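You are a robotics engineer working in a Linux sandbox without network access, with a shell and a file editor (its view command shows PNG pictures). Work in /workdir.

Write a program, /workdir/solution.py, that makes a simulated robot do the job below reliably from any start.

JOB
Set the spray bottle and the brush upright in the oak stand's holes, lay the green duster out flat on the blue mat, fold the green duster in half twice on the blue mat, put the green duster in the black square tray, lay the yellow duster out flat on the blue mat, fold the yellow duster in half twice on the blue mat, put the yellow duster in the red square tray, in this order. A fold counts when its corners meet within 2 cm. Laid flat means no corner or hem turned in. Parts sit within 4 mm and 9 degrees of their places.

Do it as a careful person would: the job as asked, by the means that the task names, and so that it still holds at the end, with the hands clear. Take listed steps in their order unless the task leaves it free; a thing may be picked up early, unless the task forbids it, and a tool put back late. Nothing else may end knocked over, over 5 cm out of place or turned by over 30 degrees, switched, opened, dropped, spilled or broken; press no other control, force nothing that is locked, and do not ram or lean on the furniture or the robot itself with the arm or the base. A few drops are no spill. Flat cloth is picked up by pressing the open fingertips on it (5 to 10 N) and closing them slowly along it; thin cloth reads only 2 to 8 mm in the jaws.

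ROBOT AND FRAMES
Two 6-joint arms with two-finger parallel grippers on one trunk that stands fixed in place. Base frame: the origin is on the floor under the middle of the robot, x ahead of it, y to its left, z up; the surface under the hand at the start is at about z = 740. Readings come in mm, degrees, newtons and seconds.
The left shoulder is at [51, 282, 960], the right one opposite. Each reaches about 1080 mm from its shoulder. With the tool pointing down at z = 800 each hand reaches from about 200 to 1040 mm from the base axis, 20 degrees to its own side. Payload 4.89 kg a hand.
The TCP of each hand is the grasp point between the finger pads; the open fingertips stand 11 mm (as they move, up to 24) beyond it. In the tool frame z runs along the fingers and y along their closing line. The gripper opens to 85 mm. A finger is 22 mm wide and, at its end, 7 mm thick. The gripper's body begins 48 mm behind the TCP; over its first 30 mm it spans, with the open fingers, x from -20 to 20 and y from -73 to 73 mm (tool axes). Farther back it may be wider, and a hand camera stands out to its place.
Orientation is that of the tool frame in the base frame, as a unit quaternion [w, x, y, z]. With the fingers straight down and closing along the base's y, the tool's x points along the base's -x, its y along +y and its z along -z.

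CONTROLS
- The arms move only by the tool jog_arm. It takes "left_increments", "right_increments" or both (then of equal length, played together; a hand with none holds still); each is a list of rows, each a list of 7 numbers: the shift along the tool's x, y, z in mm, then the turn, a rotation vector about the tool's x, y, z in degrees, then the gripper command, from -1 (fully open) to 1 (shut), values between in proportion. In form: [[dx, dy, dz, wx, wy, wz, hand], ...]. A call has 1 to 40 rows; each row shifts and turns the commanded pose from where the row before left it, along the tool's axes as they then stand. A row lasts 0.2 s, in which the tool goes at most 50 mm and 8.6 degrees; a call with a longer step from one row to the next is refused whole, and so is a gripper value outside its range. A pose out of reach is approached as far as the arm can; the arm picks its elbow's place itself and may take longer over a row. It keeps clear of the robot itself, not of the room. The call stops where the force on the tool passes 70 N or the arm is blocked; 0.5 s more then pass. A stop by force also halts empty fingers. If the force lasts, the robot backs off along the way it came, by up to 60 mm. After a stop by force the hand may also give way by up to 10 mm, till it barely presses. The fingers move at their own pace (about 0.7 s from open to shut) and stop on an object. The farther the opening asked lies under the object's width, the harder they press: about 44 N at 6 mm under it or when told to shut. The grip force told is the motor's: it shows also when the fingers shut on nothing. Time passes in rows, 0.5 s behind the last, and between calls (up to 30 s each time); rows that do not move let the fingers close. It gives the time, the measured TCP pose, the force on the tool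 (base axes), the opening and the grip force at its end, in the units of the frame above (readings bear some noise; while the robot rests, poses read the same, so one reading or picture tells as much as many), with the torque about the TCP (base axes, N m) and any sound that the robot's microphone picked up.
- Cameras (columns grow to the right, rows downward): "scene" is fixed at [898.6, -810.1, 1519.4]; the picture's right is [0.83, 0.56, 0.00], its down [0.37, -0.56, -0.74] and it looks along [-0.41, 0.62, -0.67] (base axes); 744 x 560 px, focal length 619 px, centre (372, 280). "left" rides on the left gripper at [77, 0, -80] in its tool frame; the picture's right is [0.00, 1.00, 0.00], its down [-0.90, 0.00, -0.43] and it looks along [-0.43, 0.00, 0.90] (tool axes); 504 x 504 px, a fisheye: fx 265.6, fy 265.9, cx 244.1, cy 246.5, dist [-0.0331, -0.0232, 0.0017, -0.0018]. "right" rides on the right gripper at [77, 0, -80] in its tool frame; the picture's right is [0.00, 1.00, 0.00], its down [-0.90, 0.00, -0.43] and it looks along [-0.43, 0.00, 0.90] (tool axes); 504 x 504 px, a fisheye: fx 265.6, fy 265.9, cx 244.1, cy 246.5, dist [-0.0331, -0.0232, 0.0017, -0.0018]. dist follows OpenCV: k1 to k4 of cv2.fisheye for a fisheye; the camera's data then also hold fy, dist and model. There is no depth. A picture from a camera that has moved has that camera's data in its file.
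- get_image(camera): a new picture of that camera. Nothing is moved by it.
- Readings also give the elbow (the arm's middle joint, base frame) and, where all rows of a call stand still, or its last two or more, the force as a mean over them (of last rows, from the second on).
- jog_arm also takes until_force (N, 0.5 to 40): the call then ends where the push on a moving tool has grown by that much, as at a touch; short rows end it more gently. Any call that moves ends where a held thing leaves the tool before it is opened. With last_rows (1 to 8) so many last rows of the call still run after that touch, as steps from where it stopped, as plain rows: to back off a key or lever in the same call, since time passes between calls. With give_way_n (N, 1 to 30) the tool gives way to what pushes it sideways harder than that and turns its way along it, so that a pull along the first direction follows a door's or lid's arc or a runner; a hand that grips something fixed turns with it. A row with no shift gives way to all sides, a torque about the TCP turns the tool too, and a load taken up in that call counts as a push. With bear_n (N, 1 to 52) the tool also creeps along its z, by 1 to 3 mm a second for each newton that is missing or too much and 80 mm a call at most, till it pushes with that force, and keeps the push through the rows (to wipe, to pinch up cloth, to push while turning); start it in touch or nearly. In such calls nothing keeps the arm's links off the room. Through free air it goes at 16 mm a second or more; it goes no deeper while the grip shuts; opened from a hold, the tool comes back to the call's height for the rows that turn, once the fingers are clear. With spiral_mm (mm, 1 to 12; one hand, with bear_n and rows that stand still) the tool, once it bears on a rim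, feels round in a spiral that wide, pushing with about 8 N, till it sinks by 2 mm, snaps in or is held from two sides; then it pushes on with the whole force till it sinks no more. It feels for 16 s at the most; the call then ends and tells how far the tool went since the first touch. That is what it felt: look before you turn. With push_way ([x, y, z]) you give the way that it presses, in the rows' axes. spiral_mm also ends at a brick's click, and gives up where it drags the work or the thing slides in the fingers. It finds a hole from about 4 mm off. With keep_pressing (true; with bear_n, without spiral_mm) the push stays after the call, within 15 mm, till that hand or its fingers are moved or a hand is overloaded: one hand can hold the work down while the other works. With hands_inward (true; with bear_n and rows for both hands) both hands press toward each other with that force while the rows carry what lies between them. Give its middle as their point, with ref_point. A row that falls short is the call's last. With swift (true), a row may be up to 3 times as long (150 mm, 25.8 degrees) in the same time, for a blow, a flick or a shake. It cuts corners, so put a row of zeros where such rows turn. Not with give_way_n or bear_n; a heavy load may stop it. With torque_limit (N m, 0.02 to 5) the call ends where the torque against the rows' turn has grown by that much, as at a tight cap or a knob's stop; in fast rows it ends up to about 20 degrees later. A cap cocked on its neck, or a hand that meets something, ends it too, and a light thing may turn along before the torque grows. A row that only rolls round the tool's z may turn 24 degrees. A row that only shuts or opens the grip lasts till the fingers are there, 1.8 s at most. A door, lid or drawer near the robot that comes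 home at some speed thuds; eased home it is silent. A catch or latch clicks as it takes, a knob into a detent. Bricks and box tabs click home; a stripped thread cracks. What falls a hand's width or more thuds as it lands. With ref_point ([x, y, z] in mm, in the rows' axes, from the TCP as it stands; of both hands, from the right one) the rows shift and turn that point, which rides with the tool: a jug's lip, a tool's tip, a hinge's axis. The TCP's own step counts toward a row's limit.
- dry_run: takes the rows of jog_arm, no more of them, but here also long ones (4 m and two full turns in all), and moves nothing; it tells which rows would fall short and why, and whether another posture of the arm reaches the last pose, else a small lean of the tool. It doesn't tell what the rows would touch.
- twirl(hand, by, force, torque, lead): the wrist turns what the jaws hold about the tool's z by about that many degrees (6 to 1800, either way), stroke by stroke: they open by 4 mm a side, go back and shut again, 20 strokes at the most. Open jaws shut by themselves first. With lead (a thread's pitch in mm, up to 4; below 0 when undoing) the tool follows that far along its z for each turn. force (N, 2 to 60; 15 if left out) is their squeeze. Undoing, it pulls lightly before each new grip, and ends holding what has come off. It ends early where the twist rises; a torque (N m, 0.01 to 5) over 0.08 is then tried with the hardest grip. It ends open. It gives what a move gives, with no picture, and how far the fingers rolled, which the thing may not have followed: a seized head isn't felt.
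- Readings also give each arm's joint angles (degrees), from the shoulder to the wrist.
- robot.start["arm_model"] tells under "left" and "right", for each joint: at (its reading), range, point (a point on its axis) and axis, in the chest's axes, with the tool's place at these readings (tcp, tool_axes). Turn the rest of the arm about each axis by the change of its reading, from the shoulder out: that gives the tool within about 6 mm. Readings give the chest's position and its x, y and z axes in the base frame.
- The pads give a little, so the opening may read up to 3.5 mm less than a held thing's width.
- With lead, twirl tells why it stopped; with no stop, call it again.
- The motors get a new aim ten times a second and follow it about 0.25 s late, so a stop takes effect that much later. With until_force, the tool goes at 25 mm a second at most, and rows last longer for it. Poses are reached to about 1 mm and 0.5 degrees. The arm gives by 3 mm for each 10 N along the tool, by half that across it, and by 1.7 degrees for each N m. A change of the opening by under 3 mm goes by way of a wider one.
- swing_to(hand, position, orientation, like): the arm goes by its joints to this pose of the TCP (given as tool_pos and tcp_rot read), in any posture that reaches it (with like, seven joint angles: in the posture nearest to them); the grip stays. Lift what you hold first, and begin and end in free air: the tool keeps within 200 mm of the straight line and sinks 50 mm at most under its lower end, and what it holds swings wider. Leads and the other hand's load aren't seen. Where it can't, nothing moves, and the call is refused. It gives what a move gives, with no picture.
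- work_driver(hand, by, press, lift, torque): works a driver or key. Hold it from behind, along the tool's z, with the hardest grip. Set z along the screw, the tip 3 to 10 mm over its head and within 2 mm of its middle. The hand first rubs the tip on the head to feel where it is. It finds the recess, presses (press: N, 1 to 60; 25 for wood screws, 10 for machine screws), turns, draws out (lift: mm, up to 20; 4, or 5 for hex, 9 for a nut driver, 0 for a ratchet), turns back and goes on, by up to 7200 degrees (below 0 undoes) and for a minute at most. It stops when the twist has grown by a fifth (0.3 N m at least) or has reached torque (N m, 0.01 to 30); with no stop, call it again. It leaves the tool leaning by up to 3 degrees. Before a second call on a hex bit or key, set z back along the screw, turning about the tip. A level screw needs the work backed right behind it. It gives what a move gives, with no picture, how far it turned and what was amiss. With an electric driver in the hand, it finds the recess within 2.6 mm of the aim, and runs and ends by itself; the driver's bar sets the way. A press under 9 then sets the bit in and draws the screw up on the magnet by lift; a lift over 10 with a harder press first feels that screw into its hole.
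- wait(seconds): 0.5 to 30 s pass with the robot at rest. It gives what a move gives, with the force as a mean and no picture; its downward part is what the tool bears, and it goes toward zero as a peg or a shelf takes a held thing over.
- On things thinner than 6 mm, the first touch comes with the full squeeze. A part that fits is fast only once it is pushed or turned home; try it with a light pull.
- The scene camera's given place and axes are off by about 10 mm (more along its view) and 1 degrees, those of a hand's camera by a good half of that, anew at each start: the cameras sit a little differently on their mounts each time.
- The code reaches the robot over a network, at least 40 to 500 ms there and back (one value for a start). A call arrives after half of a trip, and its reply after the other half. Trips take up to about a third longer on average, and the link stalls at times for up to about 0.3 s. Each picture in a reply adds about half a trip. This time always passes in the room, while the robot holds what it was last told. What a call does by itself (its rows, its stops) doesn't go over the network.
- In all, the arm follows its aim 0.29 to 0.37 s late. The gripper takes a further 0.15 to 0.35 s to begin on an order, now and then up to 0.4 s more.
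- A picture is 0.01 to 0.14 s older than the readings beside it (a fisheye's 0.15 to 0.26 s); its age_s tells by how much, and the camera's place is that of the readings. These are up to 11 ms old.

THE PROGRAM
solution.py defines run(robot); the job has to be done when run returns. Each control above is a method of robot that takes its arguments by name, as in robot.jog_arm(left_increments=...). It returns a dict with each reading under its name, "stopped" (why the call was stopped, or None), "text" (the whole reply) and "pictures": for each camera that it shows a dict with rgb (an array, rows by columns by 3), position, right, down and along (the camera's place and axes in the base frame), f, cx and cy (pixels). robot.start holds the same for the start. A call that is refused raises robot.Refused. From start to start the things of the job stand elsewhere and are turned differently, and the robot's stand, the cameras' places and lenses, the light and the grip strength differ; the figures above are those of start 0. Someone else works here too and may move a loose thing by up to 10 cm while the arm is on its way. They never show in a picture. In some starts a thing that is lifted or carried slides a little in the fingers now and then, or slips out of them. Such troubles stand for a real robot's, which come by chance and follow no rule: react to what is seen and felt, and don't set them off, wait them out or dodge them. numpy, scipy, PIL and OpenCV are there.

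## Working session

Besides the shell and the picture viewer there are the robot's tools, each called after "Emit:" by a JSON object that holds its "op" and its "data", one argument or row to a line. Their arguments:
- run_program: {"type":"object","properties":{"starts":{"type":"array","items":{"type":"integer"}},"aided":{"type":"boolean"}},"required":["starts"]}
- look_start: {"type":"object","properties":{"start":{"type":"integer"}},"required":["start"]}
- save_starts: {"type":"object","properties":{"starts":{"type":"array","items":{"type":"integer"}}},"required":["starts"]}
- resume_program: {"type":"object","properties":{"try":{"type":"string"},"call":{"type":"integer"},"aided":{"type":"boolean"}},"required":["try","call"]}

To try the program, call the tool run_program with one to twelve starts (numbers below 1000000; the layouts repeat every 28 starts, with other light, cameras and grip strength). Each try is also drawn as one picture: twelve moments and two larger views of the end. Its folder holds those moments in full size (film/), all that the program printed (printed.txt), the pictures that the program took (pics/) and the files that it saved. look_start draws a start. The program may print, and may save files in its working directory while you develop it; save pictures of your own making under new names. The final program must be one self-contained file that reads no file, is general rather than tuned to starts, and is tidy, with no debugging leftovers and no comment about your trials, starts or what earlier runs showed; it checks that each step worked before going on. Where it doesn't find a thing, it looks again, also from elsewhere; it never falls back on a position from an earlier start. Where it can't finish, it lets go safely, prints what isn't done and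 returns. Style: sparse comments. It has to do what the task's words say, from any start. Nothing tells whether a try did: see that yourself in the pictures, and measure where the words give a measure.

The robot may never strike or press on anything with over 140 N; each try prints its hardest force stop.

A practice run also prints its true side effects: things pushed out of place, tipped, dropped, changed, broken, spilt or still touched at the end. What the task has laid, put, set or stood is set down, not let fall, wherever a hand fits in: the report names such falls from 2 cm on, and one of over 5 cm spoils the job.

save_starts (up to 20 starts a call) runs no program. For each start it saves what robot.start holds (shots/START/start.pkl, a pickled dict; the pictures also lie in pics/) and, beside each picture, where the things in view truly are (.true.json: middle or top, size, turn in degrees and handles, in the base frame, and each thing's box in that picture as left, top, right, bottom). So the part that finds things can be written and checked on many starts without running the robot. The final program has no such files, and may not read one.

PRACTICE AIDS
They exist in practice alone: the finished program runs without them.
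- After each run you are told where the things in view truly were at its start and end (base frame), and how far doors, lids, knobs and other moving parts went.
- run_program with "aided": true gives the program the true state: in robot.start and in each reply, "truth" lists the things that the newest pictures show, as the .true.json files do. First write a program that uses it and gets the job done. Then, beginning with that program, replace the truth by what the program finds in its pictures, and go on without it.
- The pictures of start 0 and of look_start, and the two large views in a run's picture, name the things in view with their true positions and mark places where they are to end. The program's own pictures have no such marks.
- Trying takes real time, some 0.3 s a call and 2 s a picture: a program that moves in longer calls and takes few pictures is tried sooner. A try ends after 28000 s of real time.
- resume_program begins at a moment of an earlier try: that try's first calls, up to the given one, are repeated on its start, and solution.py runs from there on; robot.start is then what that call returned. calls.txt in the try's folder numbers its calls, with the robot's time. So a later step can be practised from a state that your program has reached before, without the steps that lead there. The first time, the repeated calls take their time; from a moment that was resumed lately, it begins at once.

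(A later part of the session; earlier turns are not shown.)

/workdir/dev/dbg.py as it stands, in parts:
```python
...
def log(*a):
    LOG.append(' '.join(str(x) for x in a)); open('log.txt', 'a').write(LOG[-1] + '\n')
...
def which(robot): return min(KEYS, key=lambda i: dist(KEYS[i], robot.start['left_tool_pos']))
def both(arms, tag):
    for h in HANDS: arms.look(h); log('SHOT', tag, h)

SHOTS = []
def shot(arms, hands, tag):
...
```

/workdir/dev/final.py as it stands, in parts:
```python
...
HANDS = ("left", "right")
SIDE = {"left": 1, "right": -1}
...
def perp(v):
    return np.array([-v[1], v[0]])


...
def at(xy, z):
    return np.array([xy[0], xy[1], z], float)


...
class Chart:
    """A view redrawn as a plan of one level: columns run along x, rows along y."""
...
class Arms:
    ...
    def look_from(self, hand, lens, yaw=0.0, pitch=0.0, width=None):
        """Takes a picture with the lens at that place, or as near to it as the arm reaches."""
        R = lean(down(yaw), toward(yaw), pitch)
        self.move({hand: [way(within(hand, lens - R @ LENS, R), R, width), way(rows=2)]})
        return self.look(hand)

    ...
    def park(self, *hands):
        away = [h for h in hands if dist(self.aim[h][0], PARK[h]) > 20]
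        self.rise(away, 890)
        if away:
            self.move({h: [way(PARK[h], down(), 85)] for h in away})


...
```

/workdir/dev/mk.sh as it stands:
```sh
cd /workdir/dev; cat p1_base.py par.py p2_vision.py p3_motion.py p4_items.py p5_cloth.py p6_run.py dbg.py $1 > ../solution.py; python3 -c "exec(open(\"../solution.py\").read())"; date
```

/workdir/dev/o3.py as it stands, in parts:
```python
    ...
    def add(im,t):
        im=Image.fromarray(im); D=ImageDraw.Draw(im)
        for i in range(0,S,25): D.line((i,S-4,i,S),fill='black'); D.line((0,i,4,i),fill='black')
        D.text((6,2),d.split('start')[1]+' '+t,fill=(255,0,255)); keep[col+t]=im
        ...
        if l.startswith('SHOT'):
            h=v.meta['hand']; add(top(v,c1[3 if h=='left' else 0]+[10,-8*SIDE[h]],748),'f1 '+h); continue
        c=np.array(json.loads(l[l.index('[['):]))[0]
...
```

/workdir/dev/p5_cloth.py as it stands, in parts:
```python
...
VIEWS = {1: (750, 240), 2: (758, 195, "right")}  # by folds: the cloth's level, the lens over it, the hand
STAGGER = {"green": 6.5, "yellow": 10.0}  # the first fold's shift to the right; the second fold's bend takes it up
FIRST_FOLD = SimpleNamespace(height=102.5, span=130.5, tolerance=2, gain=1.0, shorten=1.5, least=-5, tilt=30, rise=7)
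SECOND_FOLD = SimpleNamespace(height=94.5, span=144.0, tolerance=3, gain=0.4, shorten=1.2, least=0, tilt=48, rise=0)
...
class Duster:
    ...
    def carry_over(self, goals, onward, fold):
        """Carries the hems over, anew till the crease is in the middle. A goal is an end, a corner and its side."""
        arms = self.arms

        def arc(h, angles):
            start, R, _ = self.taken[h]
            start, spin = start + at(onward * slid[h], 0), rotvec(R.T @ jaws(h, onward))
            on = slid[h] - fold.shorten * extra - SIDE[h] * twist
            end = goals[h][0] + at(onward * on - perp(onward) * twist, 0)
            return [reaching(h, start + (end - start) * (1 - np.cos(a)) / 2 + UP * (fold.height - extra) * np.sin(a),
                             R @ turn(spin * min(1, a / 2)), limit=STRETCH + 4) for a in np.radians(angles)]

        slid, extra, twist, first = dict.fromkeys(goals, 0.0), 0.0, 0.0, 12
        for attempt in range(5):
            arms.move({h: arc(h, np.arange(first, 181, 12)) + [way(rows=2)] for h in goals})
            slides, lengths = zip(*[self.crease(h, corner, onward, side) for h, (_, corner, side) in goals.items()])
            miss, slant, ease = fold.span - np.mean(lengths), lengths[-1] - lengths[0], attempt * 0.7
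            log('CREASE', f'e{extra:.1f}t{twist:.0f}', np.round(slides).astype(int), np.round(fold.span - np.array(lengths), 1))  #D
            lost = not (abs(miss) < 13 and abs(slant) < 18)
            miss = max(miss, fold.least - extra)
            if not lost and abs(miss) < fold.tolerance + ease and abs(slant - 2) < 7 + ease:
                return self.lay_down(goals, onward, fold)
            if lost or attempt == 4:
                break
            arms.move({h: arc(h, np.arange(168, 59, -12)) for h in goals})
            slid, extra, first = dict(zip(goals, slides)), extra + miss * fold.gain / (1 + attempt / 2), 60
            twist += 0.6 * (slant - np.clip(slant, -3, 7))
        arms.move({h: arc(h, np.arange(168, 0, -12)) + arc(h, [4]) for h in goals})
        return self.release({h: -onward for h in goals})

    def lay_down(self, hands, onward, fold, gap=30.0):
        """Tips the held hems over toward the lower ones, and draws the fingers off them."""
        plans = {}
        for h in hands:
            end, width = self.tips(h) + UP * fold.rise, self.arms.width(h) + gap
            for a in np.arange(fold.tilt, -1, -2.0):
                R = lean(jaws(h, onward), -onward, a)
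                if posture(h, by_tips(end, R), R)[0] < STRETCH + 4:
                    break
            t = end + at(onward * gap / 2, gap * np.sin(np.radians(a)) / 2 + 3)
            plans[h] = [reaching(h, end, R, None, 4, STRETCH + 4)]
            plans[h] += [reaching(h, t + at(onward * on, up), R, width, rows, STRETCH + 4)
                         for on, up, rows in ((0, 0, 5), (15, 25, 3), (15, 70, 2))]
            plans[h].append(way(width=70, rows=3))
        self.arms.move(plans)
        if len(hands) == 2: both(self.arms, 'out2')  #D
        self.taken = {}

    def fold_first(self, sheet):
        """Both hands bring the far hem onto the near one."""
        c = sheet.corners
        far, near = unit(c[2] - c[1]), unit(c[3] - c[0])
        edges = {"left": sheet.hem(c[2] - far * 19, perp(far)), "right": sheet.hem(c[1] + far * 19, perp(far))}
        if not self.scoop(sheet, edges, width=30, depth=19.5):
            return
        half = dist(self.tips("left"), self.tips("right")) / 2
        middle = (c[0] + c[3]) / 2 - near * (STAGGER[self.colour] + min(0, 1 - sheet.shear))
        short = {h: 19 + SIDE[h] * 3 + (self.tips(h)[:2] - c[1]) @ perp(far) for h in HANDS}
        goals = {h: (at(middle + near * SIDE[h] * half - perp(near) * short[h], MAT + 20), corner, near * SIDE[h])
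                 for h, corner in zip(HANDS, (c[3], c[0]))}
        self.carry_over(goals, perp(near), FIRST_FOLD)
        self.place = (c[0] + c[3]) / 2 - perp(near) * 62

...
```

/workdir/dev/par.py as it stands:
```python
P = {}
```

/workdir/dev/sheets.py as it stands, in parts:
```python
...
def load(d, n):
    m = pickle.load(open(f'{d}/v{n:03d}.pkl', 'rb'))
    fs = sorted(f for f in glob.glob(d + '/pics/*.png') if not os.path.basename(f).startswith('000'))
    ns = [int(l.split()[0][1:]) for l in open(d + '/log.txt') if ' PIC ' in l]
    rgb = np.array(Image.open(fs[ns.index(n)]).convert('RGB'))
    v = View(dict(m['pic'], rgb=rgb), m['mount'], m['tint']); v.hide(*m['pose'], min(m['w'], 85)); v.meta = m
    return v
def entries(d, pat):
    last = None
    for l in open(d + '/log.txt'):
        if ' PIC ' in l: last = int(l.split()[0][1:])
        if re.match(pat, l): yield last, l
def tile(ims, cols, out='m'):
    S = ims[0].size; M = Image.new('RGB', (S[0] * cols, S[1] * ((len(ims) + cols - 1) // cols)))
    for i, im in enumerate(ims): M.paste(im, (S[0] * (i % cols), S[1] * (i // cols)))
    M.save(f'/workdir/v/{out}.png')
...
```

Emit:
{"op": "run_program", "data": {
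  "starts": [112,113,114,115,116,117,118,119,120,121,122,123]
}}

```text
start 112: the program ran to its end; ended at 690 s after 366 calls; force stops 0; side effects: none; picture: runs/055_start112/film.png
truly, at the start (base frame, mm): oak stand middle [600.0, -470.0, 756.0], turned 178.0 degrees; spray bottle middle [474.0, -480.0, 790.0], turned -56.0 degrees; dusting brush middle [416.0, -438.0, 780.0], turned -108.0 degrees; green duster middle [512.0, 360.0, 751.0]; blue mat top [635.0, 45.0, 742.0], turned -90.0 degrees; duster tray black top [513.0, -275.0, 744.0], turned -26.0 degrees; yellow duster middle [791.0, 385.0, 753.0]; duster tray red top [757.0, -238.0, 744.0], turned -95.0 degrees; square tray middle [757.0, -238.0, 750.0], turned -95.0 degrees; square tray middle [513.0, -275.0, 750.0], turned -26.0 degrees
truly, at the end (base frame, mm): oak stand middle [600.0, -470.0, 756.0], turned 178.0 degrees; spray bottle middle [624.0, -471.0, 798.0], turned -53.0 degrees; dusting brush middle [573.0, -469.0, 788.0], turned -111.0 degrees; green duster middle [514.0, -270.0, 756.0]; blue mat top [635.0, 45.0, 742.0], turned -90.0 degrees; duster tray black top [513.0, -275.0, 744.0], turned -26.0 degrees; yellow duster middle [756.0, -233.0, 757.0]; duster tray red top [757.0, -238.0, 744.0], turned -95.0 degrees; square tray middle [513.0, -275.0, 750.0], turned -26.0 degrees

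start 113: the program ran to its end; ended at 623 s after 325 calls; force stops 0; side effects: none; picture: runs/055_start113/film.png
truly, at the start (base frame, mm): oak stand middle [843.0, -395.0, 756.0], turned -157.0 degrees; spray bottle middle [712.0, -357.0, 790.0], turned 68.0 degrees; dusting brush middle [867.0, -310.0, 780.0], turned -89.0 degrees; green duster middle [713.0, 480.0, 751.0]; blue mat top [835.0, 95.0, 742.0], turned -90.0 degrees; duster tray black top [724.0, -200.0, 744.0], turned -100.0 degrees; yellow duster middle [1002.0, 448.0, 753.0]; duster tray red top [944.0, -188.0, 744.0], turned -87.0 degrees; square tray middle [724.0, -200.0, 750.0], turned -100.0 degrees; square tray middle [944.0, -188.0, 750.0], turned -87.0 degrees
truly, at the end (base frame, mm): oak stand middle [843.0, -395.0, 756.0], turned -157.0 degrees; spray bottle middle [864.0, -384.0, 798.0], turned 15.0 degrees; dusting brush middle [818.0, -407.0, 788.0], turned -116.0 degrees; green duster middle [726.0, -196.0, 759.0]; blue mat top [835.0, 95.0, 742.0], turned -90.0 degrees; duster tray black top [724.0, -200.0, 744.0], turned -100.0 degrees; yellow duster middle [946.0, -186.0, 757.0]; duster tray red top [943.0, -188.0, 744.0], turned -87.0 degrees

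start 114: the program ran to its end; ended at 601 s after 329 calls; force stops 0; side effects: none; picture: runs/055_start114/film.png
truly, at the start (base frame, mm): oak stand middle [738.0, -508.0, 756.0], turned -30.0 degrees; spray bottle middle [568.0, -556.0, 790.0], turned 78.0 degrees; dusting brush middle [579.0, -487.0, 780.0], turned 69.0 degrees; green duster middle [570.0, 314.0, 751.0]; blue mat top [685.0, -5.0, 742.0], turned -90.0 degrees; duster tray black top [553.0, -294.0, 744.0], turned -85.0 degrees; yellow duster middle [833.0, 340.0, 753.0]; duster tray red top [792.0, -311.0, 744.0], turned -116.0 degrees; square tray middle [792.0, -311.0, 750.0], turned -116.0 degrees; square tray middle [553.0, -294.0, 750.0], turned -85.0 degrees
truly, at the end (base frame, mm): oak stand middle [739.0, -508.0, 756.0], turned -30.0 degrees; spray bottle middle [719.0, -497.0, 798.0], turned 136.0 degrees; dusting brush middle [763.0, -522.0, 788.0], turned 58.0 degrees; green duster middle [551.0, -288.0, 757.0]; blue mat top [685.0, -5.0, 742.0], turned -90.0 degrees; duster tray black top [553.0, -293.0, 744.0], turned -85.0 degrees; yellow duster middle [795.0, -309.0, 757.0]; duster tray red top [792.0, -311.0, 744.0], turned -116.0 degrees; square tray middle [553.0, -293.0, 750.0], turned -85.0 degrees

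start 115: the program ran to its end; ended at 518 s after 287 calls; force stops 0; side effects: none; picture: runs/055_start115/film.png
truly, at the start (base frame, mm): oak stand middle [765.0, -453.0, 756.0], turned 174.0 degrees; spray bottle middle [628.0, -413.0, 790.0], turned 136.0 degrees; dusting brush middle [762.0, -379.0, 780.0], turned -47.0 degrees; green duster middle [672.0, 395.0, 751.0]; blue mat top [785.0, 45.0, 742.0], turned -90.0 degrees; duster tray black top [679.0, -232.0, 744.0], turned -89.0 degrees; yellow duster middle [955.0, 356.0, 753.0]; duster tray red top [915.0, -266.0, 744.0], turned -104.0 degrees; square tray middle [679.0, -232.0, 750.0], turned -89.0 degrees; square tray middle [915.0, -266.0, 750.0], turned -104.0 degrees
truly, at the end (base frame, mm): oak stand middle [766.0, -453.0, 756.0], turned 174.0 degrees; spray bottle middle [791.0, -455.0, 798.0], turned 112.0 degrees; dusting brush middle [739.0, -449.0, 788.0], turned -23.0 degrees; green duster middle [680.0, -223.0, 757.0]; blue mat top [785.0, 45.0, 742.0], turned -90.0 degrees; duster tray black top [679.0, -232.0, 744.0], turned -89.0 degrees; yellow duster middle [913.0, -256.0, 757.0]; duster tray red top [915.0, -266.0, 744.0], turned -104.0 degrees

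start 116: the program ran to its end; ended at 503 s after 287 calls; force stops 0; side effects: none; picture: runs/055_start116/film.png
truly, at the start (base frame, mm): oak stand middle [584.0, -511.0, 756.0], turned 58.0 degrees; spray bottle middle [810.0, -506.0, 790.0], turned -33.0 degrees; dusting brush middle [495.0, -424.0, 780.0], turned -86.0 degrees; green duster middle [571.0, 325.0, 751.0]; blue mat top [685.0, -5.0, 742.0], turned -90.0 degrees; duster tray black top [591.0, -280.0, 744.0], turned -91.0 degrees; yellow duster middle [864.0, 349.0, 753.0]; duster tray red top [817.0, -304.0, 744.0], turned -105.0 degrees; square tray middle [591.0, -280.0, 750.0], turned -91.0 degrees; square tray middle [817.0, -304.0, 750.0], turned -105.0 degrees
truly, at the end (base frame, mm): oak stand middle [584.0, -511.0, 756.0], turned 58.0 degrees; spray bottle middle [569.0, -531.0, 798.0], turned -39.0 degrees; dusting brush middle [599.0, -487.0, 788.0], turned -32.0 degrees; green duster middle [590.0, -275.0, 757.0]; blue mat top [685.0, -5.0, 742.0], turned -90.0 degrees; duster tray black top [591.0, -280.0, 744.0], turned -91.0 degrees; yellow duster middle [821.0, -301.0, 757.0]; duster tray red top [817.0, -304.0, 744.0], turned -105.0 degrees; square tray middle [591.0, -280.0, 750.0], turned -91.0 degrees

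start 117: the program ran to its end; ended at 712 s after 367 calls; force stops 0; side effects: none; picture: runs/055_start117/film.png
truly, at the start (base frame, mm): oak stand middle [560.0, -497.0, 756.0], turned 85.0 degrees; spray bottle middle [799.0, -457.0, 790.0], turned 27.0 degrees; dusting brush middle [659.0, -470.0, 780.0], turned -172.0 degrees; green duster middle [558.0, 307.0, 751.0]; blue mat top [685.0, -5.0, 742.0], turned -90.0 degrees; duster tray black top [565.0, -316.0, 744.0], turned -98.0 degrees; yellow duster middle [822.0, 361.0, 753.0]; duster tray red top [780.0, -290.0, 744.0], turned -92.0 degrees; square tray middle [565.0, -316.0, 750.0], turned -98.0 degrees
truly, at the end (base frame, mm): oak stand middle [560.0, -497.0, 756.0], turned 85.0 degrees; spray bottle middle [557.0, -520.0, 798.0], turned 16.0 degrees; dusting brush middle [561.0, -469.0, 788.0], turned 107.0 degrees; green duster middle [563.0, -311.0, 756.0]; blue mat top [685.0, -5.0, 742.0], turned -90.0 degrees; duster tray black top [565.0, -316.0, 744.0], turned -98.0 degrees; yellow duster middle [778.0, -284.0, 756.0]; duster tray red top [780.0, -290.0, 744.0], turned -92.0 degrees; square tray middle [565.0, -316.0, 750.0], turned -98.0 degrees

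start 118: the program ran to its end; ended at 605 s after 333 calls; force stops 0; side effects: none; picture: runs/055_start118/film.png
truly, at the start (base frame, mm): oak stand middle [776.0, -469.0, 756.0], turned 163.0 degrees; spray bottle middle [504.0, -462.0, 790.0], turned 164.0 degrees; dusting brush middle [564.0, -474.0, 780.0], turned -70.0 degrees; green duster middle [582.0, 394.0, 751.0]; blue mat top [685.0, 45.0, 742.0], turned -90.0 degrees; duster tray black top [573.0, -279.0, 744.0], turned -89.0 degrees; yellow duster middle [832.0, 382.0, 753.0]; duster tray red top [779.0, -281.0, 744.0], turned -81.0 degrees; square tray middle [573.0, -279.0, 750.0], turned -89.0 degrees; square tray middle [779.0, -281.0, 750.0], turned -81.0 degrees
truly, at the end (base frame, mm): oak stand middle [776.0, -469.0, 756.0], turned 163.0 degrees; spray bottle middle [800.0, -475.0, 798.0], turned 166.0 degrees; dusting brush middle [751.0, -460.0, 788.0], turned -78.0 degrees; green duster middle [569.0, -271.0, 757.0]; blue mat top [685.0, 45.0, 742.0], turned -90.0 degrees; duster tray black top [573.0, -279.0, 744.0], turned -89.0 degrees; yellow duster middle [776.0, -278.0, 757.0]; duster tray red top [779.0, -281.0, 744.0], turned -81.0 degrees; square tray middle [573.0, -279.0, 750.0], turned -89.0 degrees

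start 119: the program ran to its end; ended at 559 s after 299 calls; force stops 0; side effects: none; picture: runs/055_start119/film.png
truly, at the start (base frame, mm): oak stand middle [687.0, -396.0, 756.0], turned 169.0 degrees; spray bottle middle [885.0, -476.0, 790.0], turned 158.0 degrees; dusting brush middle [790.0, -460.0, 780.0], turned -69.0 degrees; green duster middle [675.0, 397.0, 751.0]; blue mat top [785.0, 45.0, 742.0], turned -90.0 degrees; duster tray black top [692.0, -232.0, 744.0], turned -88.0 degrees; yellow duster middle [906.0, 411.0, 753.0]; duster tray red top [913.0, -264.0, 744.0], turned -79.0 degrees; square tray middle [692.0, -232.0, 750.0], turned -88.0 degrees; square tray middle [913.0, -264.0, 750.0], turned -79.0 degrees
truly, at the end (base frame, mm): oak stand middle [687.0, -396.0, 756.0], turned 169.0 degrees; spray bottle middle [709.0, -400.0, 798.0], turned 164.0 degrees; dusting brush middle [660.0, -391.0, 788.0], turned -74.0 degrees; green duster middle [693.0, -226.0, 757.0]; blue mat top [785.0, 45.0, 742.0], turned -90.0 degrees; duster tray black top [692.0, -232.0, 744.0], turned -88.0 degrees; yellow duster middle [911.0, -263.0, 757.0]; duster tray red top [913.0, -264.0, 744.0], turned -79.0 degrees

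start 120: the program ran to its end; ended at 566 s after 297 calls; force stops 0; side effects: none; picture: runs/055_start120/film.png
truly, at the start (base frame, mm): oak stand middle [759.0, -470.0, 756.0], turned -37.0 degrees; spray bottle middle [498.0, -432.0, 790.0], turned -48.0 degrees; dusting brush middle [575.0, -466.0, 780.0], turned -79.0 degrees; green duster middle [562.0, 382.0, 751.0]; blue mat top [685.0, 45.0, 742.0], turned -90.0 degrees; duster tray black top [561.0, -276.0, 744.0], turned -94.0 degrees; yellow duster middle [854.0, 414.0, 753.0]; duster tray red top [778.0, -283.0, 744.0], turned -74.0 degrees; square tray middle [561.0, -276.0, 750.0], turned -94.0 degrees; square tray middle [778.0, -283.0, 750.0], turned -74.0 degrees
truly, at the end (base frame, mm): oak stand middle [760.0, -471.0, 756.0], turned -37.0 degrees; spray bottle middle [742.0, -456.0, 798.0], turned -49.0 degrees; dusting brush middle [783.0, -488.0, 788.0], turned -99.0 degrees; green duster middle [559.0, -270.0, 757.0]; blue mat top [685.0, 45.0, 742.0], turned -90.0 degrees; duster tray black top [561.0, -276.0, 744.0], turned -94.0 degrees; yellow duster middle [777.0, -279.0, 757.0]; duster tray red top [778.0, -283.0, 744.0], turned -74.0 degrees; square tray middle [561.0, -276.0, 750.0], turned -94.0 degrees

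start 121: the program ran to its end; ended at 560 s after 288 calls; force stops 0; side effects: none; picture: runs/055_start121/film.png
truly, at the start (base frame, mm): oak stand middle [811.0, -435.0, 756.0], turned 173.0 degrees; spray bottle middle [578.0, -366.0, 790.0], turned -91.0 degrees; dusting brush middle [705.0, -374.0, 780.0], turned 44.0 degrees; green duster middle [680.0, 421.0, 751.0]; blue mat top [785.0, 45.0, 742.0], turned -90.0 degrees; duster tray black top [671.0, -231.0, 744.0], turned -92.0 degrees; yellow duster middle [936.0, 352.0, 753.0]; duster tray red top [885.0, -261.0, 744.0], turned -85.0 degrees; square tray middle [671.0, -231.0, 750.0], turned -92.0 degrees; square tray middle [885.0, -261.0, 750.0], turned -85.0 degrees
truly, at the end (base frame, mm): oak stand middle [813.0, -438.0, 756.0], turned 178.0 degrees; spray bottle middle [837.0, -439.0, 798.0], turned -93.0 degrees; dusting brush middle [784.0, -438.0, 788.0], turned 40.0 degrees; green duster middle [669.0, -223.0, 756.0]; blue mat top [785.0, 45.0, 742.0], turned -90.0 degrees; duster tray black top [671.0, -231.0, 744.0], turned -92.0 degrees; yellow duster middle [883.0, -258.0, 757.0]; duster tray red top [885.0, -261.0, 744.0], turned -85.0 degrees

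start 122: the program ran to its end; ended at 573 s after 319 calls; force stops 0; side effects: none; picture: runs/055_start122/film.png
truly, at the start (base frame, mm): oak stand middle [687.0, -433.0, 756.0], turned -69.0 degrees; spray bottle middle [936.0, -482.0, 790.0], turned -53.0 degrees; dusting brush middle [867.0, -495.0, 780.0], turned 107.0 degrees; green duster middle [659.0, 361.0, 751.0]; blue mat top [785.0, 45.0, 742.0], turned -90.0 degrees; duster tray black top [654.0, -237.0, 744.0], turned -93.0 degrees; yellow duster middle [937.0, 402.0, 753.0]; duster tray red top [863.0, -284.0, 744.0], turned -78.0 degrees; square tray middle [654.0, -237.0, 750.0], turned -93.0 degrees; square tray middle [863.0, -284.0, 750.0], turned -78.0 degrees
truly, at the end (base frame, mm): oak stand middle [687.0, -433.0, 756.0], turned -69.0 degrees; spray bottle middle [678.0, -410.0, 798.0], turned -48.0 degrees; dusting brush middle [698.0, -460.0, 788.0], turned 49.0 degrees; green duster middle [656.0, -232.0, 757.0]; blue mat top [785.0, 45.0, 742.0], turned -90.0 degrees; duster tray black top [654.0, -237.0, 744.0], turned -93.0 degrees; yellow duster middle [863.0, -284.0, 757.0]; duster tray red top [863.0, -284.0, 744.0], turned -78.0 degrees

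start 123: the program ran to its end; ended at 587 s after 337 calls; force stops 0; side effects: none; picture: runs/055_start123/film.png
truly, at the start (base frame, mm): oak stand middle [729.0, -476.0, 756.0], turned 117.0 degrees; spray bottle middle [560.0, -429.0, 790.0], turned -120.0 degrees; dusting brush middle [627.0, -462.0, 780.0], turned 83.0 degrees; green duster middle [578.0, 353.0, 751.0]; blue mat top [685.0, 45.0, 742.0], turned -90.0 degrees; duster tray black top [586.0, -242.0, 744.0], turned -92.0 degrees; yellow duster middle [827.0, 439.0, 753.0]; duster tray red top [781.0, -253.0, 744.0], turned -86.0 degrees; square tray middle [586.0, -242.0, 750.0], turned -92.0 degrees; square tray middle [781.0, -253.0, 750.0], turned -86.0 degrees
truly, at the end (base frame, mm): oak stand middle [729.0, -477.0, 756.0], turned 118.0 degrees; spray bottle middle [740.0, -498.0, 798.0], turned -124.0 degrees; dusting brush middle [716.0, -454.0, 788.0], turned 35.0 degrees; green duster middle [600.0, -234.0, 757.0]; blue mat top [685.0, 45.0, 742.0], turned -90.0 degrees; duster tray black top [586.0, -242.0, 744.0], turned -92.0 degrees; yellow duster middle [785.0, -249.0, 757.0]; duster tray red top [781.0, -253.0, 744.0], turned -86.0 degrees; square tray middle [586.0, -242.0, 750.0], turned -92.0 degrees
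```

```bash
cd /workdir/runs; cat > ../dev/sum.sh <<'E'
cd /workdir/runs; for d in $*; do echo -n "$d: "; grep -E "^NOTE|^CREASE|BLOCKED|MOVED|SOUND|FAIL|^SPOT|its limit" $d/log.txt | sed -E 's/ c \[\[.*//; s/NOTE //; s/CREASE //; s/ green//; s/ yellow//; s/^SPOT.*/o/; s/^sheet/s/' | cut -c1-120 | tr '\n' ';'; echo; cat $d/printed.txt; done
E
sh ../dev/sum.sh '05[45]*'; cd ../dev; python3 lw.py '05[45]*'; cp ../v/m.png ../v/m2.png; python3 o3.py '05[45]*' 12
```

```text
054_start110: o;o;o;o;s;s;e0.0t0 [-7 -2] [ 0.1 -1.5];fold1;e0.0t0 [-4] [4.8];e1.9t0 [-4] [-0.2];fold2;pushed;stow;s;MOVED;s;s;s;s;s;e0.0t0 [ 0 -1] [10.4  7.6];e9.0t0 [1 0] [3.5 0.7];fold1;e0.0t0 [-3] [-2.];fold2;pushed;stow;
054_start111: o;o;o;o;s;s;s;s;e0.0t0 [-4 -3] [-3.1 -5. ];e-4.0t0 [-7 -2] [ 0.6 -4.9];fold1;e0.0t0 [-2] [0.8];fold2;pushed;stow;s;s;s;e0.0t0 [-3 -3] [5.5 3.5];e4.5t0 [-2 -3] [1.5 2.4];fold1;e0.0t0 [-5] [0.4];fold2;pushed;stow;
055_start112: o;o;o;o;s;MOVED;s;s;s;e0.0t0 [-10  -4] [ 2.  -1.5];fold1;e0.0t0 [-6] [6.4];e2.5t0 [-5] [-0.2];fold2;pushed;stow;s;MOVED;s;s;s;s;e0.0t0 [-2 -1] [ 2.5 -3.5];fold1;e0.0t0 [0] [1.2];fold2;pushed;stow;
055_start113: o;o;o;o;s;s;s;e0.0t0 [-5 -4] [ 2.5 -3.4];fold1;e0.0t0 [0] [2.8];fold2;pushed;stow;s;s;s;s;s;e0.0t0 [-7  2] [ 2.5 -2.1];fold1;e0.0t0 [-1] [0.2];fold2;pushed;stow;
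055_start114: o;o;o;o;s;s;e0.0t0 [-3 -4] [-0.6  0.4];fold1;e0.0t0 [-7] [-0.5];fold2;pushed;stow;s;MOVED;s;s;s;s;e0.0t0 [-4 -2] [3.4 7.4];e5.4t-1 [-2 -3] [1.3 2.9];fold1;e0.0t0 [-1] [5.8];e2.3t0 [-1] [-0.2];fold2;pushed;stow;
055_start115: o;o;o;o;s;s;e0.0t0 [-11  -4] [-0.5 -0.5];fold1;e0.0t0 [-4] [-1.5];fold2;pushed;stow;s;s;s;e0.0t0 [-2 -3] [9.5 9.5];e9.5t0 [-2 -2] [4.5 2.5];e11.8t0 [-2 -2] [2.5 2.5];fold1;e0.0t0 [-3] [6.6];e2.6t0 [-3] [-2.9];fold2;pushed;stow;
055_start116: o;o;o;o;s;s;e0.0t0 [-10  -4] [ 1.5 -1.5];fold1;e0.0t0 [-3] [7.9];e3.1t0 [-3] [0.7];fold2;pushed;stow;s;s;s;e0.0t0 [-1 -1] [ 4.2 -1.6];fold1;e0.0t0 [-2] [-1.2];fold2;pushed;stow;
055_start117: o;o;o;o;o;o;s;MOVED;s;s;s;e0.0t0 [-11   0] [ 1.5 -1.5];fold1;e0.0t0 [-3] [3.6];e1.4t0 [-2] [-2.3];fold2;pushed;stow;s;MOVED;s;s;s;s;e0.0t0 [-3 -4] [5.5 2.4];e4.0t0 [-2 -5] [-0.5  0.4];fold1;e0.0t0 [-4] [9.2];e3.7t0 [-4] [-1.];fold2;pushed;stow;
055_start118: o;o;o;o;s;s;e0.0t0 [-7 -3] [ 0.2 -3.1];fold1;e0.0t0 [-3] [7.];e2.8t0 [-3] [-2.4];fold2;pushed;stow;s;MOVED;s;s;s;s;e0.0t0 [-5 -3] [ 2.4 -4.3];fold1;e0.0t0 [-1] [5.];e2.0t0 [-1] [-1.];fold2;pushed;stow;
055_start119: o;o;o;o;s;s;e0.0t0 [-10  -1] [ 2.5 -0.5];fold1;e0.0t0 [-1] [1.6];fold2;pushed;stow;s;s;s;e0.0t0 [-3 -3] [6.5 5.5];e6.0t0 [-3 -3] [1.4 3.5];fold1;e0.0t0 [-6] [3.1];e1.3t0 [-5] [2.1];fold2;pushed;stow;
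055_start120: o;o;o;o;s;s;e0.0t0 [-10   0] [ 0.4 -2.3];fold1;e0.0t0 [0] [3.3];e1.3t0 [0] [0.];fold2;pushed;stow;s;s;s;e0.0t0 [-3  0] [ 5.5 -0.5];e2.5t0 [-3 -1] [ 5.4 -1.5];fold1;e0.0t0 [0] [2.1];fold2;pushed;stow;
055_start121: o;o;o;o;s;s;e0.0t0 [-10  -2] [ 0.  -1.6];fold1;e0.0t0 [-5] [-0.5];fold2;pushed;stow;s;s;s;e0.0t0 [-3 -3] [6.5 3.4];e4.9t0 [-3 -3] [2.5 2.5];fold1;e0.0t0 [-10] [2.9];fold2;pushed;stow;
055_start122: o;o;o;o;s;MOVED;s;s;s;e0.0t0 [-7  0] [ 1.5 -1.6];fold1;e0.0t0 [-2] [3.];fold2;pushed;stow;s;s;s;e0.0t0 [-1 -2] [6.5 2.4];e4.5t0 [-2 -2] [5.5 2.4];e7.1t0 [-2 -1] [3.4 1.5];fold1;e0.0t0 [-6] [2.4];fold2;pushed;stow;
055_start123: o;o;o;o;o;o;o;o;s;s;e0.0t0 [-4 -4] [ 0.9 -1.5];fold1;e0.0t0 [-3] [3.5];e1.4t0 [-2] [1.];fold2;pushed;stow;s;s;s;e0.0t0 [-3 -2] [ 7.4 -0.5];e3.4t1 [-3 -2] [ 3.5 -0.6];fold1;e0.0t0 [-3] [0.9];fold2;pushed;stow;
```

View /workdir/v/m.png

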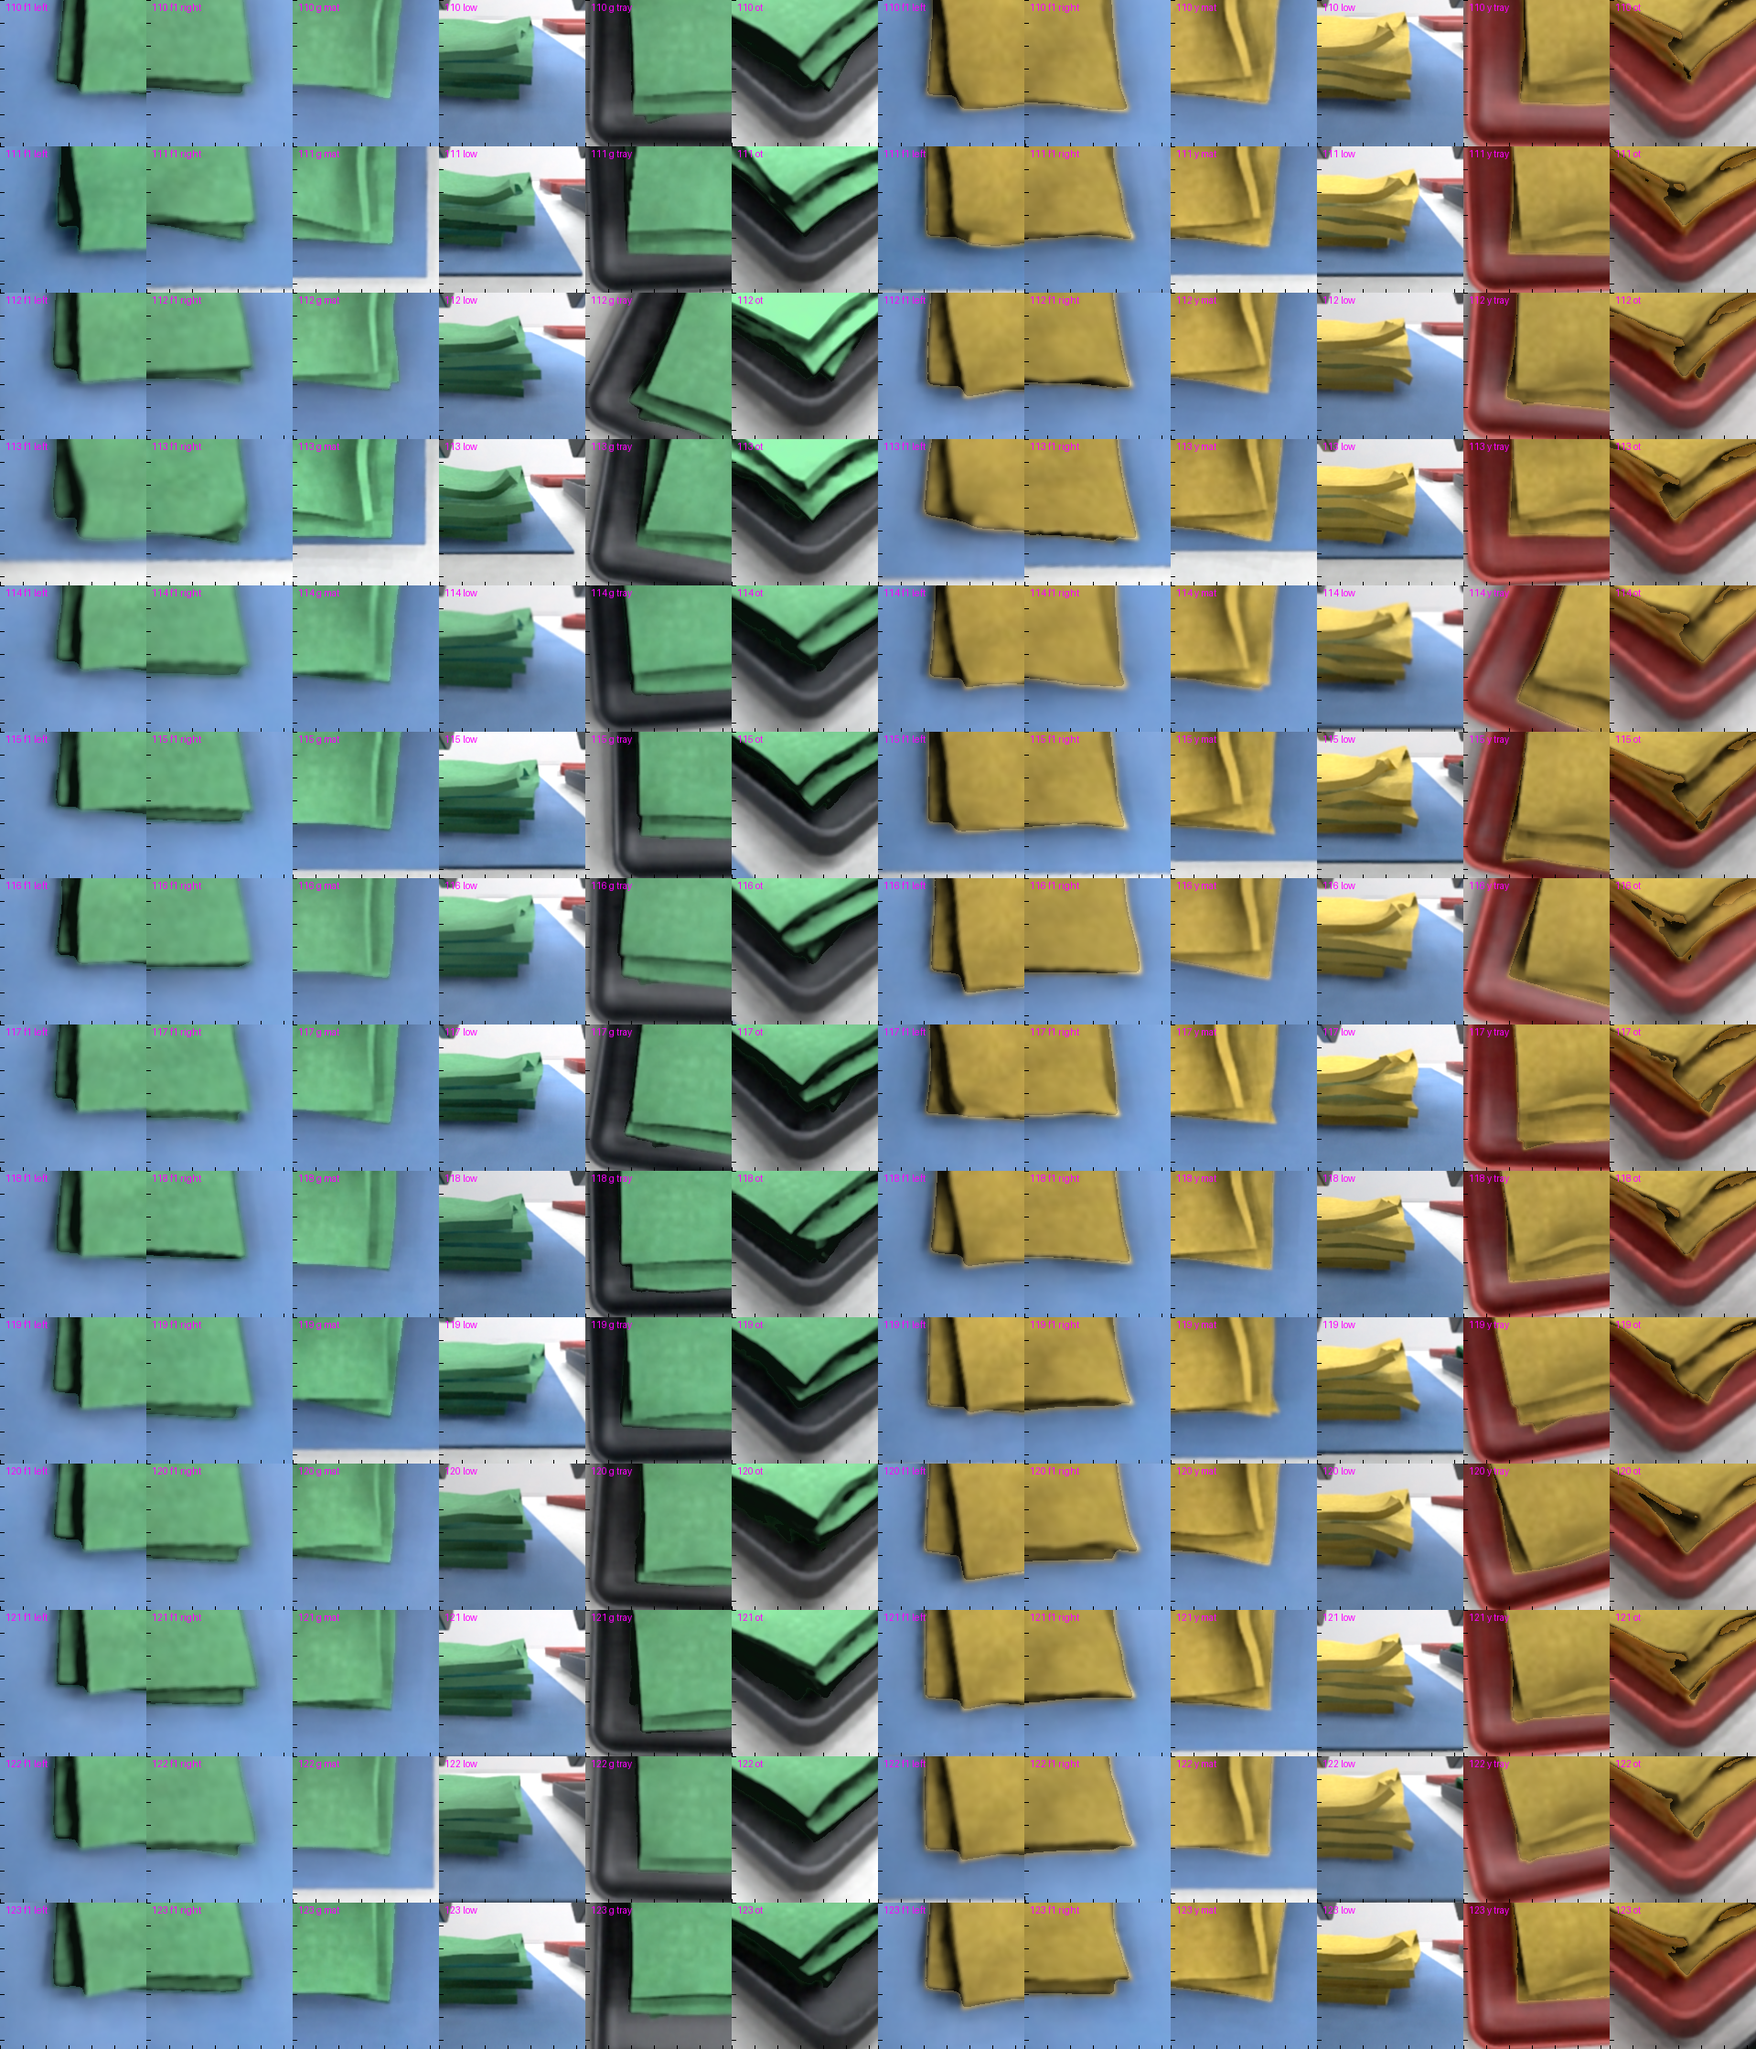

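```bash
cd /workdir/runs; for s in 117 123; do echo == $s; grep -E "^SPOT|^HOLD|^SIGHT|^STAND M" 055_start$s/log.txt | sed 's/HOLD //' | tr '\n' ';'; echo; done; echo; grep -E "insert|let_go|^STAND|^SIGHT" 055_start121/log.txt | grep -v PIC | grep -v carry | cut -c1-330
```

```text
== 117
SPOT [ 798.5 -456.8  740. ];SPOT [ 798.5 -456.8  740. ];32.0 0.93 18.5;SIGHT [];SPOT [ 798.7 -456.2  740. ];SPOT [ 799.  -456.2  740. ];0.0 1.0 31.8;0.0 1.0 31.8;0.0 0.99 31.8;0.0 0.99 31.8;0.0 0.99 31.8;1.0 0.98 31.8;0.0 0.99 31.8;0.0 0.99 31.8;0.0 1.0 31.8;SIGHT [(np.float64(0.2), 0.9)];SPOT [ 657.7 -468.9  740. ];SPOT [ 657.9 -469.1  740. ];0.0 0.99 26.4;0.0 0.97 26.4;0.0 0.97 26.4;0.0 0.94 26.4;0.0 0.94 26.4;0.0 0.83 26.4;SIGHT [(np.float64(0.5), 0.6)];
== 123
SPOT [ 559.5 -428.8  740. ];SPOT [ 559.2 -429.1  740. ];31.0 0.93 18.7;SIGHT [];SPOT [ 558.5 -427.7  740. ];SPOT [ 558.1 -428.   740. ];29.0 0.94 18.7;SIGHT [];SPOT [ 558.8 -427.9  740. ];SPOT [ 557.9 -427.7  740. ];0.0 0.99 31.4;0.0 0.99 31.4;0.0 0.98 31.4;0.0 0.99 31.4;0.0 0.97 31.4;0.0 0.98 31.4;0.0 0.99 31.4;0.0 0.99 31.4;0.0 0.99 31.4;SIGHT [(np.float64(0.2), 1.1)];SPOT [ 626.3 -462.2  740. ];SPOT [ 625.2 -462.8  740. ];1.0 0.99 26.7;1.0 0.99 26.7;1.0 0.99 26.7;1.0 0.98 26.7;1.0 0.98 26.7;1.0 0.86 26.7;SIGHT [(np.float64(0.6), 0.8)];

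STAND (array([ 810.5, -434.9]), np.float64(353.4443566991407)) 0.9569193720817566
#54 t=79.6 settle:542<insert:858<seat:938  | r [834.1, -437.6, 849.5] F[0.4, -0.5, -1.1] w31.5  
#55 t=82.3 insert:859<seat:938 {'until_force': 5} | r [834.5, -437.6, 813.6] F[0.7, 0.1, 0.3] w31.5 stopped in row 10 (right hand): the force on the tool changed by as much as was asked; the 
#57 t=84.6 let_go:759<seat:939  | r [834.5, -437.6, 813.6] F[0.2, -0.3, 0.1] w46.1  
#58 t=85.9 rise:560<let_go:760<seat:939  | r [833.7, -437.3, 905.0] F[0.0, 0.5, -0.6] w46.1  
#59 t=87.5 let_go:761<seat:939  | r [833.7, -437.2, 905.2] F[0.5, 0.3, 0.4] w85.2  
STAND (array([ 810.4, -436.2]), np.float64(353.4453966861633)) 0.8407558798789978
SIGHT [(np.float64(0.2), 1.2)]
STAND (array([ 810.7, -434.9]), np.float64(353.3726974516093)) 0.8068733215332031
#87 t=122.8 settle:542<insert:858<seat:938  | r [783.3, -432.1, 840.9] F[-0.5, -0.6, 0.4] w26.3  
#88 t=124.1 settle:542<insert:858<seat:938  | r [782.7, -431.1, 840.8] F[-0.2, -0.4, 0.0] w26.3  
#89 t=125.5 settle:542<insert:858<seat:938  | r [782.7, -431.1, 840.8] F[0.0, -0.6, -0.4] w26.3  
#90 t=126.8 settle:542<insert:858<seat:938  | r [783.2, -432.0, 841.4] F[0.3, -0.2, -0.5] w26.3  
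#91 t=128.5 insert:859<seat:938 {'until_force': 5} | r [783.1, -432.0, 826.7] F[0.4, -1.2, 0.1] w26.3 stopped in row 5 (right hand): the force on the tool changed by as much as was asked; the  
#93 t=147.6 insert:862<seat:938 {'bear_n': 10, 'spiral_mm': 6, 'push_way': [0.0, 0.0, 1.0]} | r [782.7, -438.5, 804.3] F[5.1, 1.7, 5.5] w26.3   ~ t: 147.6 / left_tool_pos: [429.1, 400.2, 998.8] / left_tcp_rot: [0.001, -0.001, 1.0, 0.0] / left_ft_force: [-0.1, -0.2, 0.0] / left_mean force: [0.01, 0.0, -0.04] / left_moment: [0.01,
#95 t=150.6 let_go:759<seat:939  | r [782.5, -438.3, 804.4] F[0.2, -0.7, -0.9] w43.0  
#96 t=152.0 rise:560<let_go:760<seat:939  | r [782.1, -438.0, 900.4] F[0.1, -0.3, 0.6] w43.0  
#97 t=153.7 let_go:761<seat:939  | r [781.8, -438.1, 900.5] F[-0.5, -0.5, -0.4] w84.9  
STAND (array([ 813.3, -440. ]), np.float64(358.13149159151845)) 0.6834927201271057
SIGHT [(np.float64(0.6), 1.9)]
```

```bash
cd /workdir/dev; cat > f1g.py <<'E'
from sheets import *
exec(open('obl.py').read().split('for d in')[0].split('import json')[1])
S=200; A=[];B=[]
for s in sys.argv[2:]:
    d=glob.glob(f'/workdir/runs/{sys.argv[1]}_start{s}')[0]
    for n,l in entries(d,'NOTE sheet yellow|SHOT out2 left|NOTE fold1 yellow'):
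        if l.startswith('NOTE sheet'): c=np.array(eval(re.search(r' c (\[\[.*?\]\])', l).group(1)))[3]
        elif l[0]=='S': a=n
        else: b=n
    for n,L in ((a,A),(b,B)):
        v=load(d,n); g=Chart(v,c+[8,-8],25,745,50/S).rgb[:S,:S]; im=Image.fromarray(np.uint8((g/np.percentile(g,97)).clip(0,1)**0.8*255).transpose(1,0,2)[::-1,::-1].copy()); D=ImageDraw.Draw(im)
        for i in range(0,S,20): D.line((i,S-4,i,S),fill='black')
        D.text((3,3),s+' '+str(((at(c,745)-v.pos)[:2]/(v.pos[2]-745)).round(2)),fill='red'); L.append(im)
tile(A+B,len(A))
E
python3 f1g.py '05[45]' 110 111 113 116 118 120 122 123
```

```text
(no output)
```

View /workdir/v/m.png

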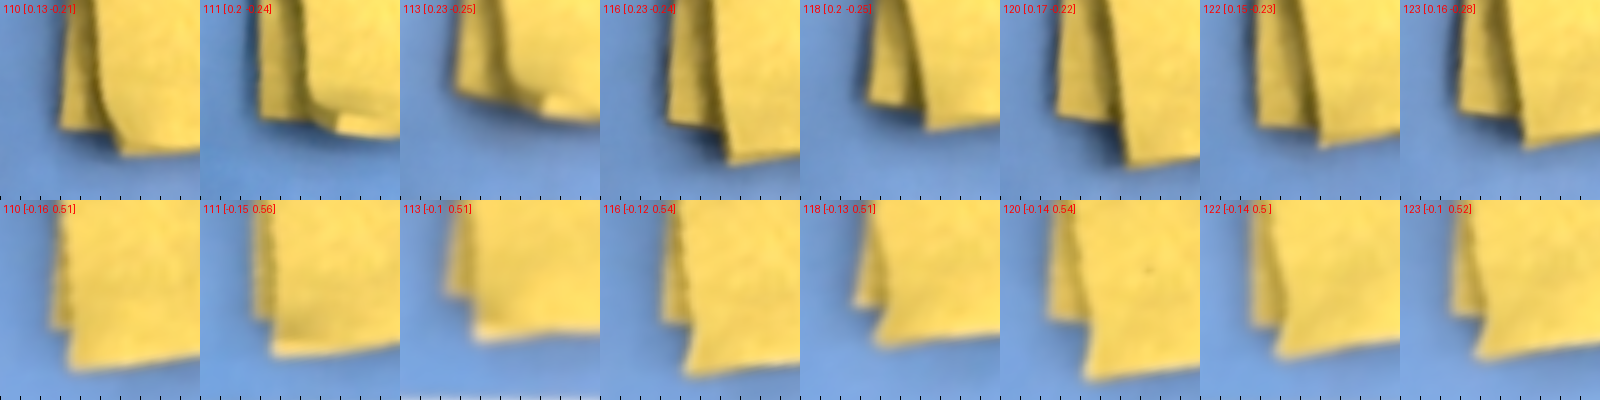

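```bash
cd /workdir/dev; python3 - <<'E'
def sub(f, pairs):
    s=open(f).read()
    for a,b in pairs:
        assert s.count(a)==1,(f,a,s.count(a))
        s=s.replace(a,b)
    open(f,'w').write(s)
sub('p5_cloth.py',[
('"yellow": 10.0','"yellow": 8.5'),
('span=130.5, tolerance=2, gain=1.0','span=131.0, tolerance=2, gain=1.35'),
('abs(slant - 2) < 7 + ease','abs(slant - 1) < 5.5 + ease'),
('np.clip(slant, -3, 7)','np.clip(slant, -2, 4)'),
("        if len(hands) == 2: both(self.arms, 'out2')  #D\n","        P['laid'] = 1  #D\n"),
("        self.carry_over(goals, perp(near), FIRST_FOLD)\n","        P['laid'] = 0  #D\n        self.carry_over(goals, perp(near), FIRST_FOLD)\n        if P['laid']: both(self.arms, c)  #D\n"),
])
s=open('dbg.py').read()
a=s[s.index('def both('):s.index('SHOTS = []')]
s=s.replace(a,'''def both(arms, c):
    arms.park('right')
    for h, k in zip(HANDS, (3, 0)): arms.look_from('left', at(c[k] + [3, -8], 940), 0, 0, 85); log('SHOT out2', h)

''')
open('dbg.py','w').write(s)
s=open('o3.py').read().replace("h=v.meta['hand']; add(top(v,c1[3 if h=='left' else 0]+[10,-8*SIDE[h]],748)","h=l.split()[2]; add(top(v,c1[3 if h=='left' else 0]+[10,-8*SIDE[h]],748)")
open('o3.py','w').write(s)
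E
cat m_x.py; sh mk.sh m_x.py
```

```text
def setup(robot): P.update(oblique=1, skip=1)
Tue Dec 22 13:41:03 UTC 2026
```

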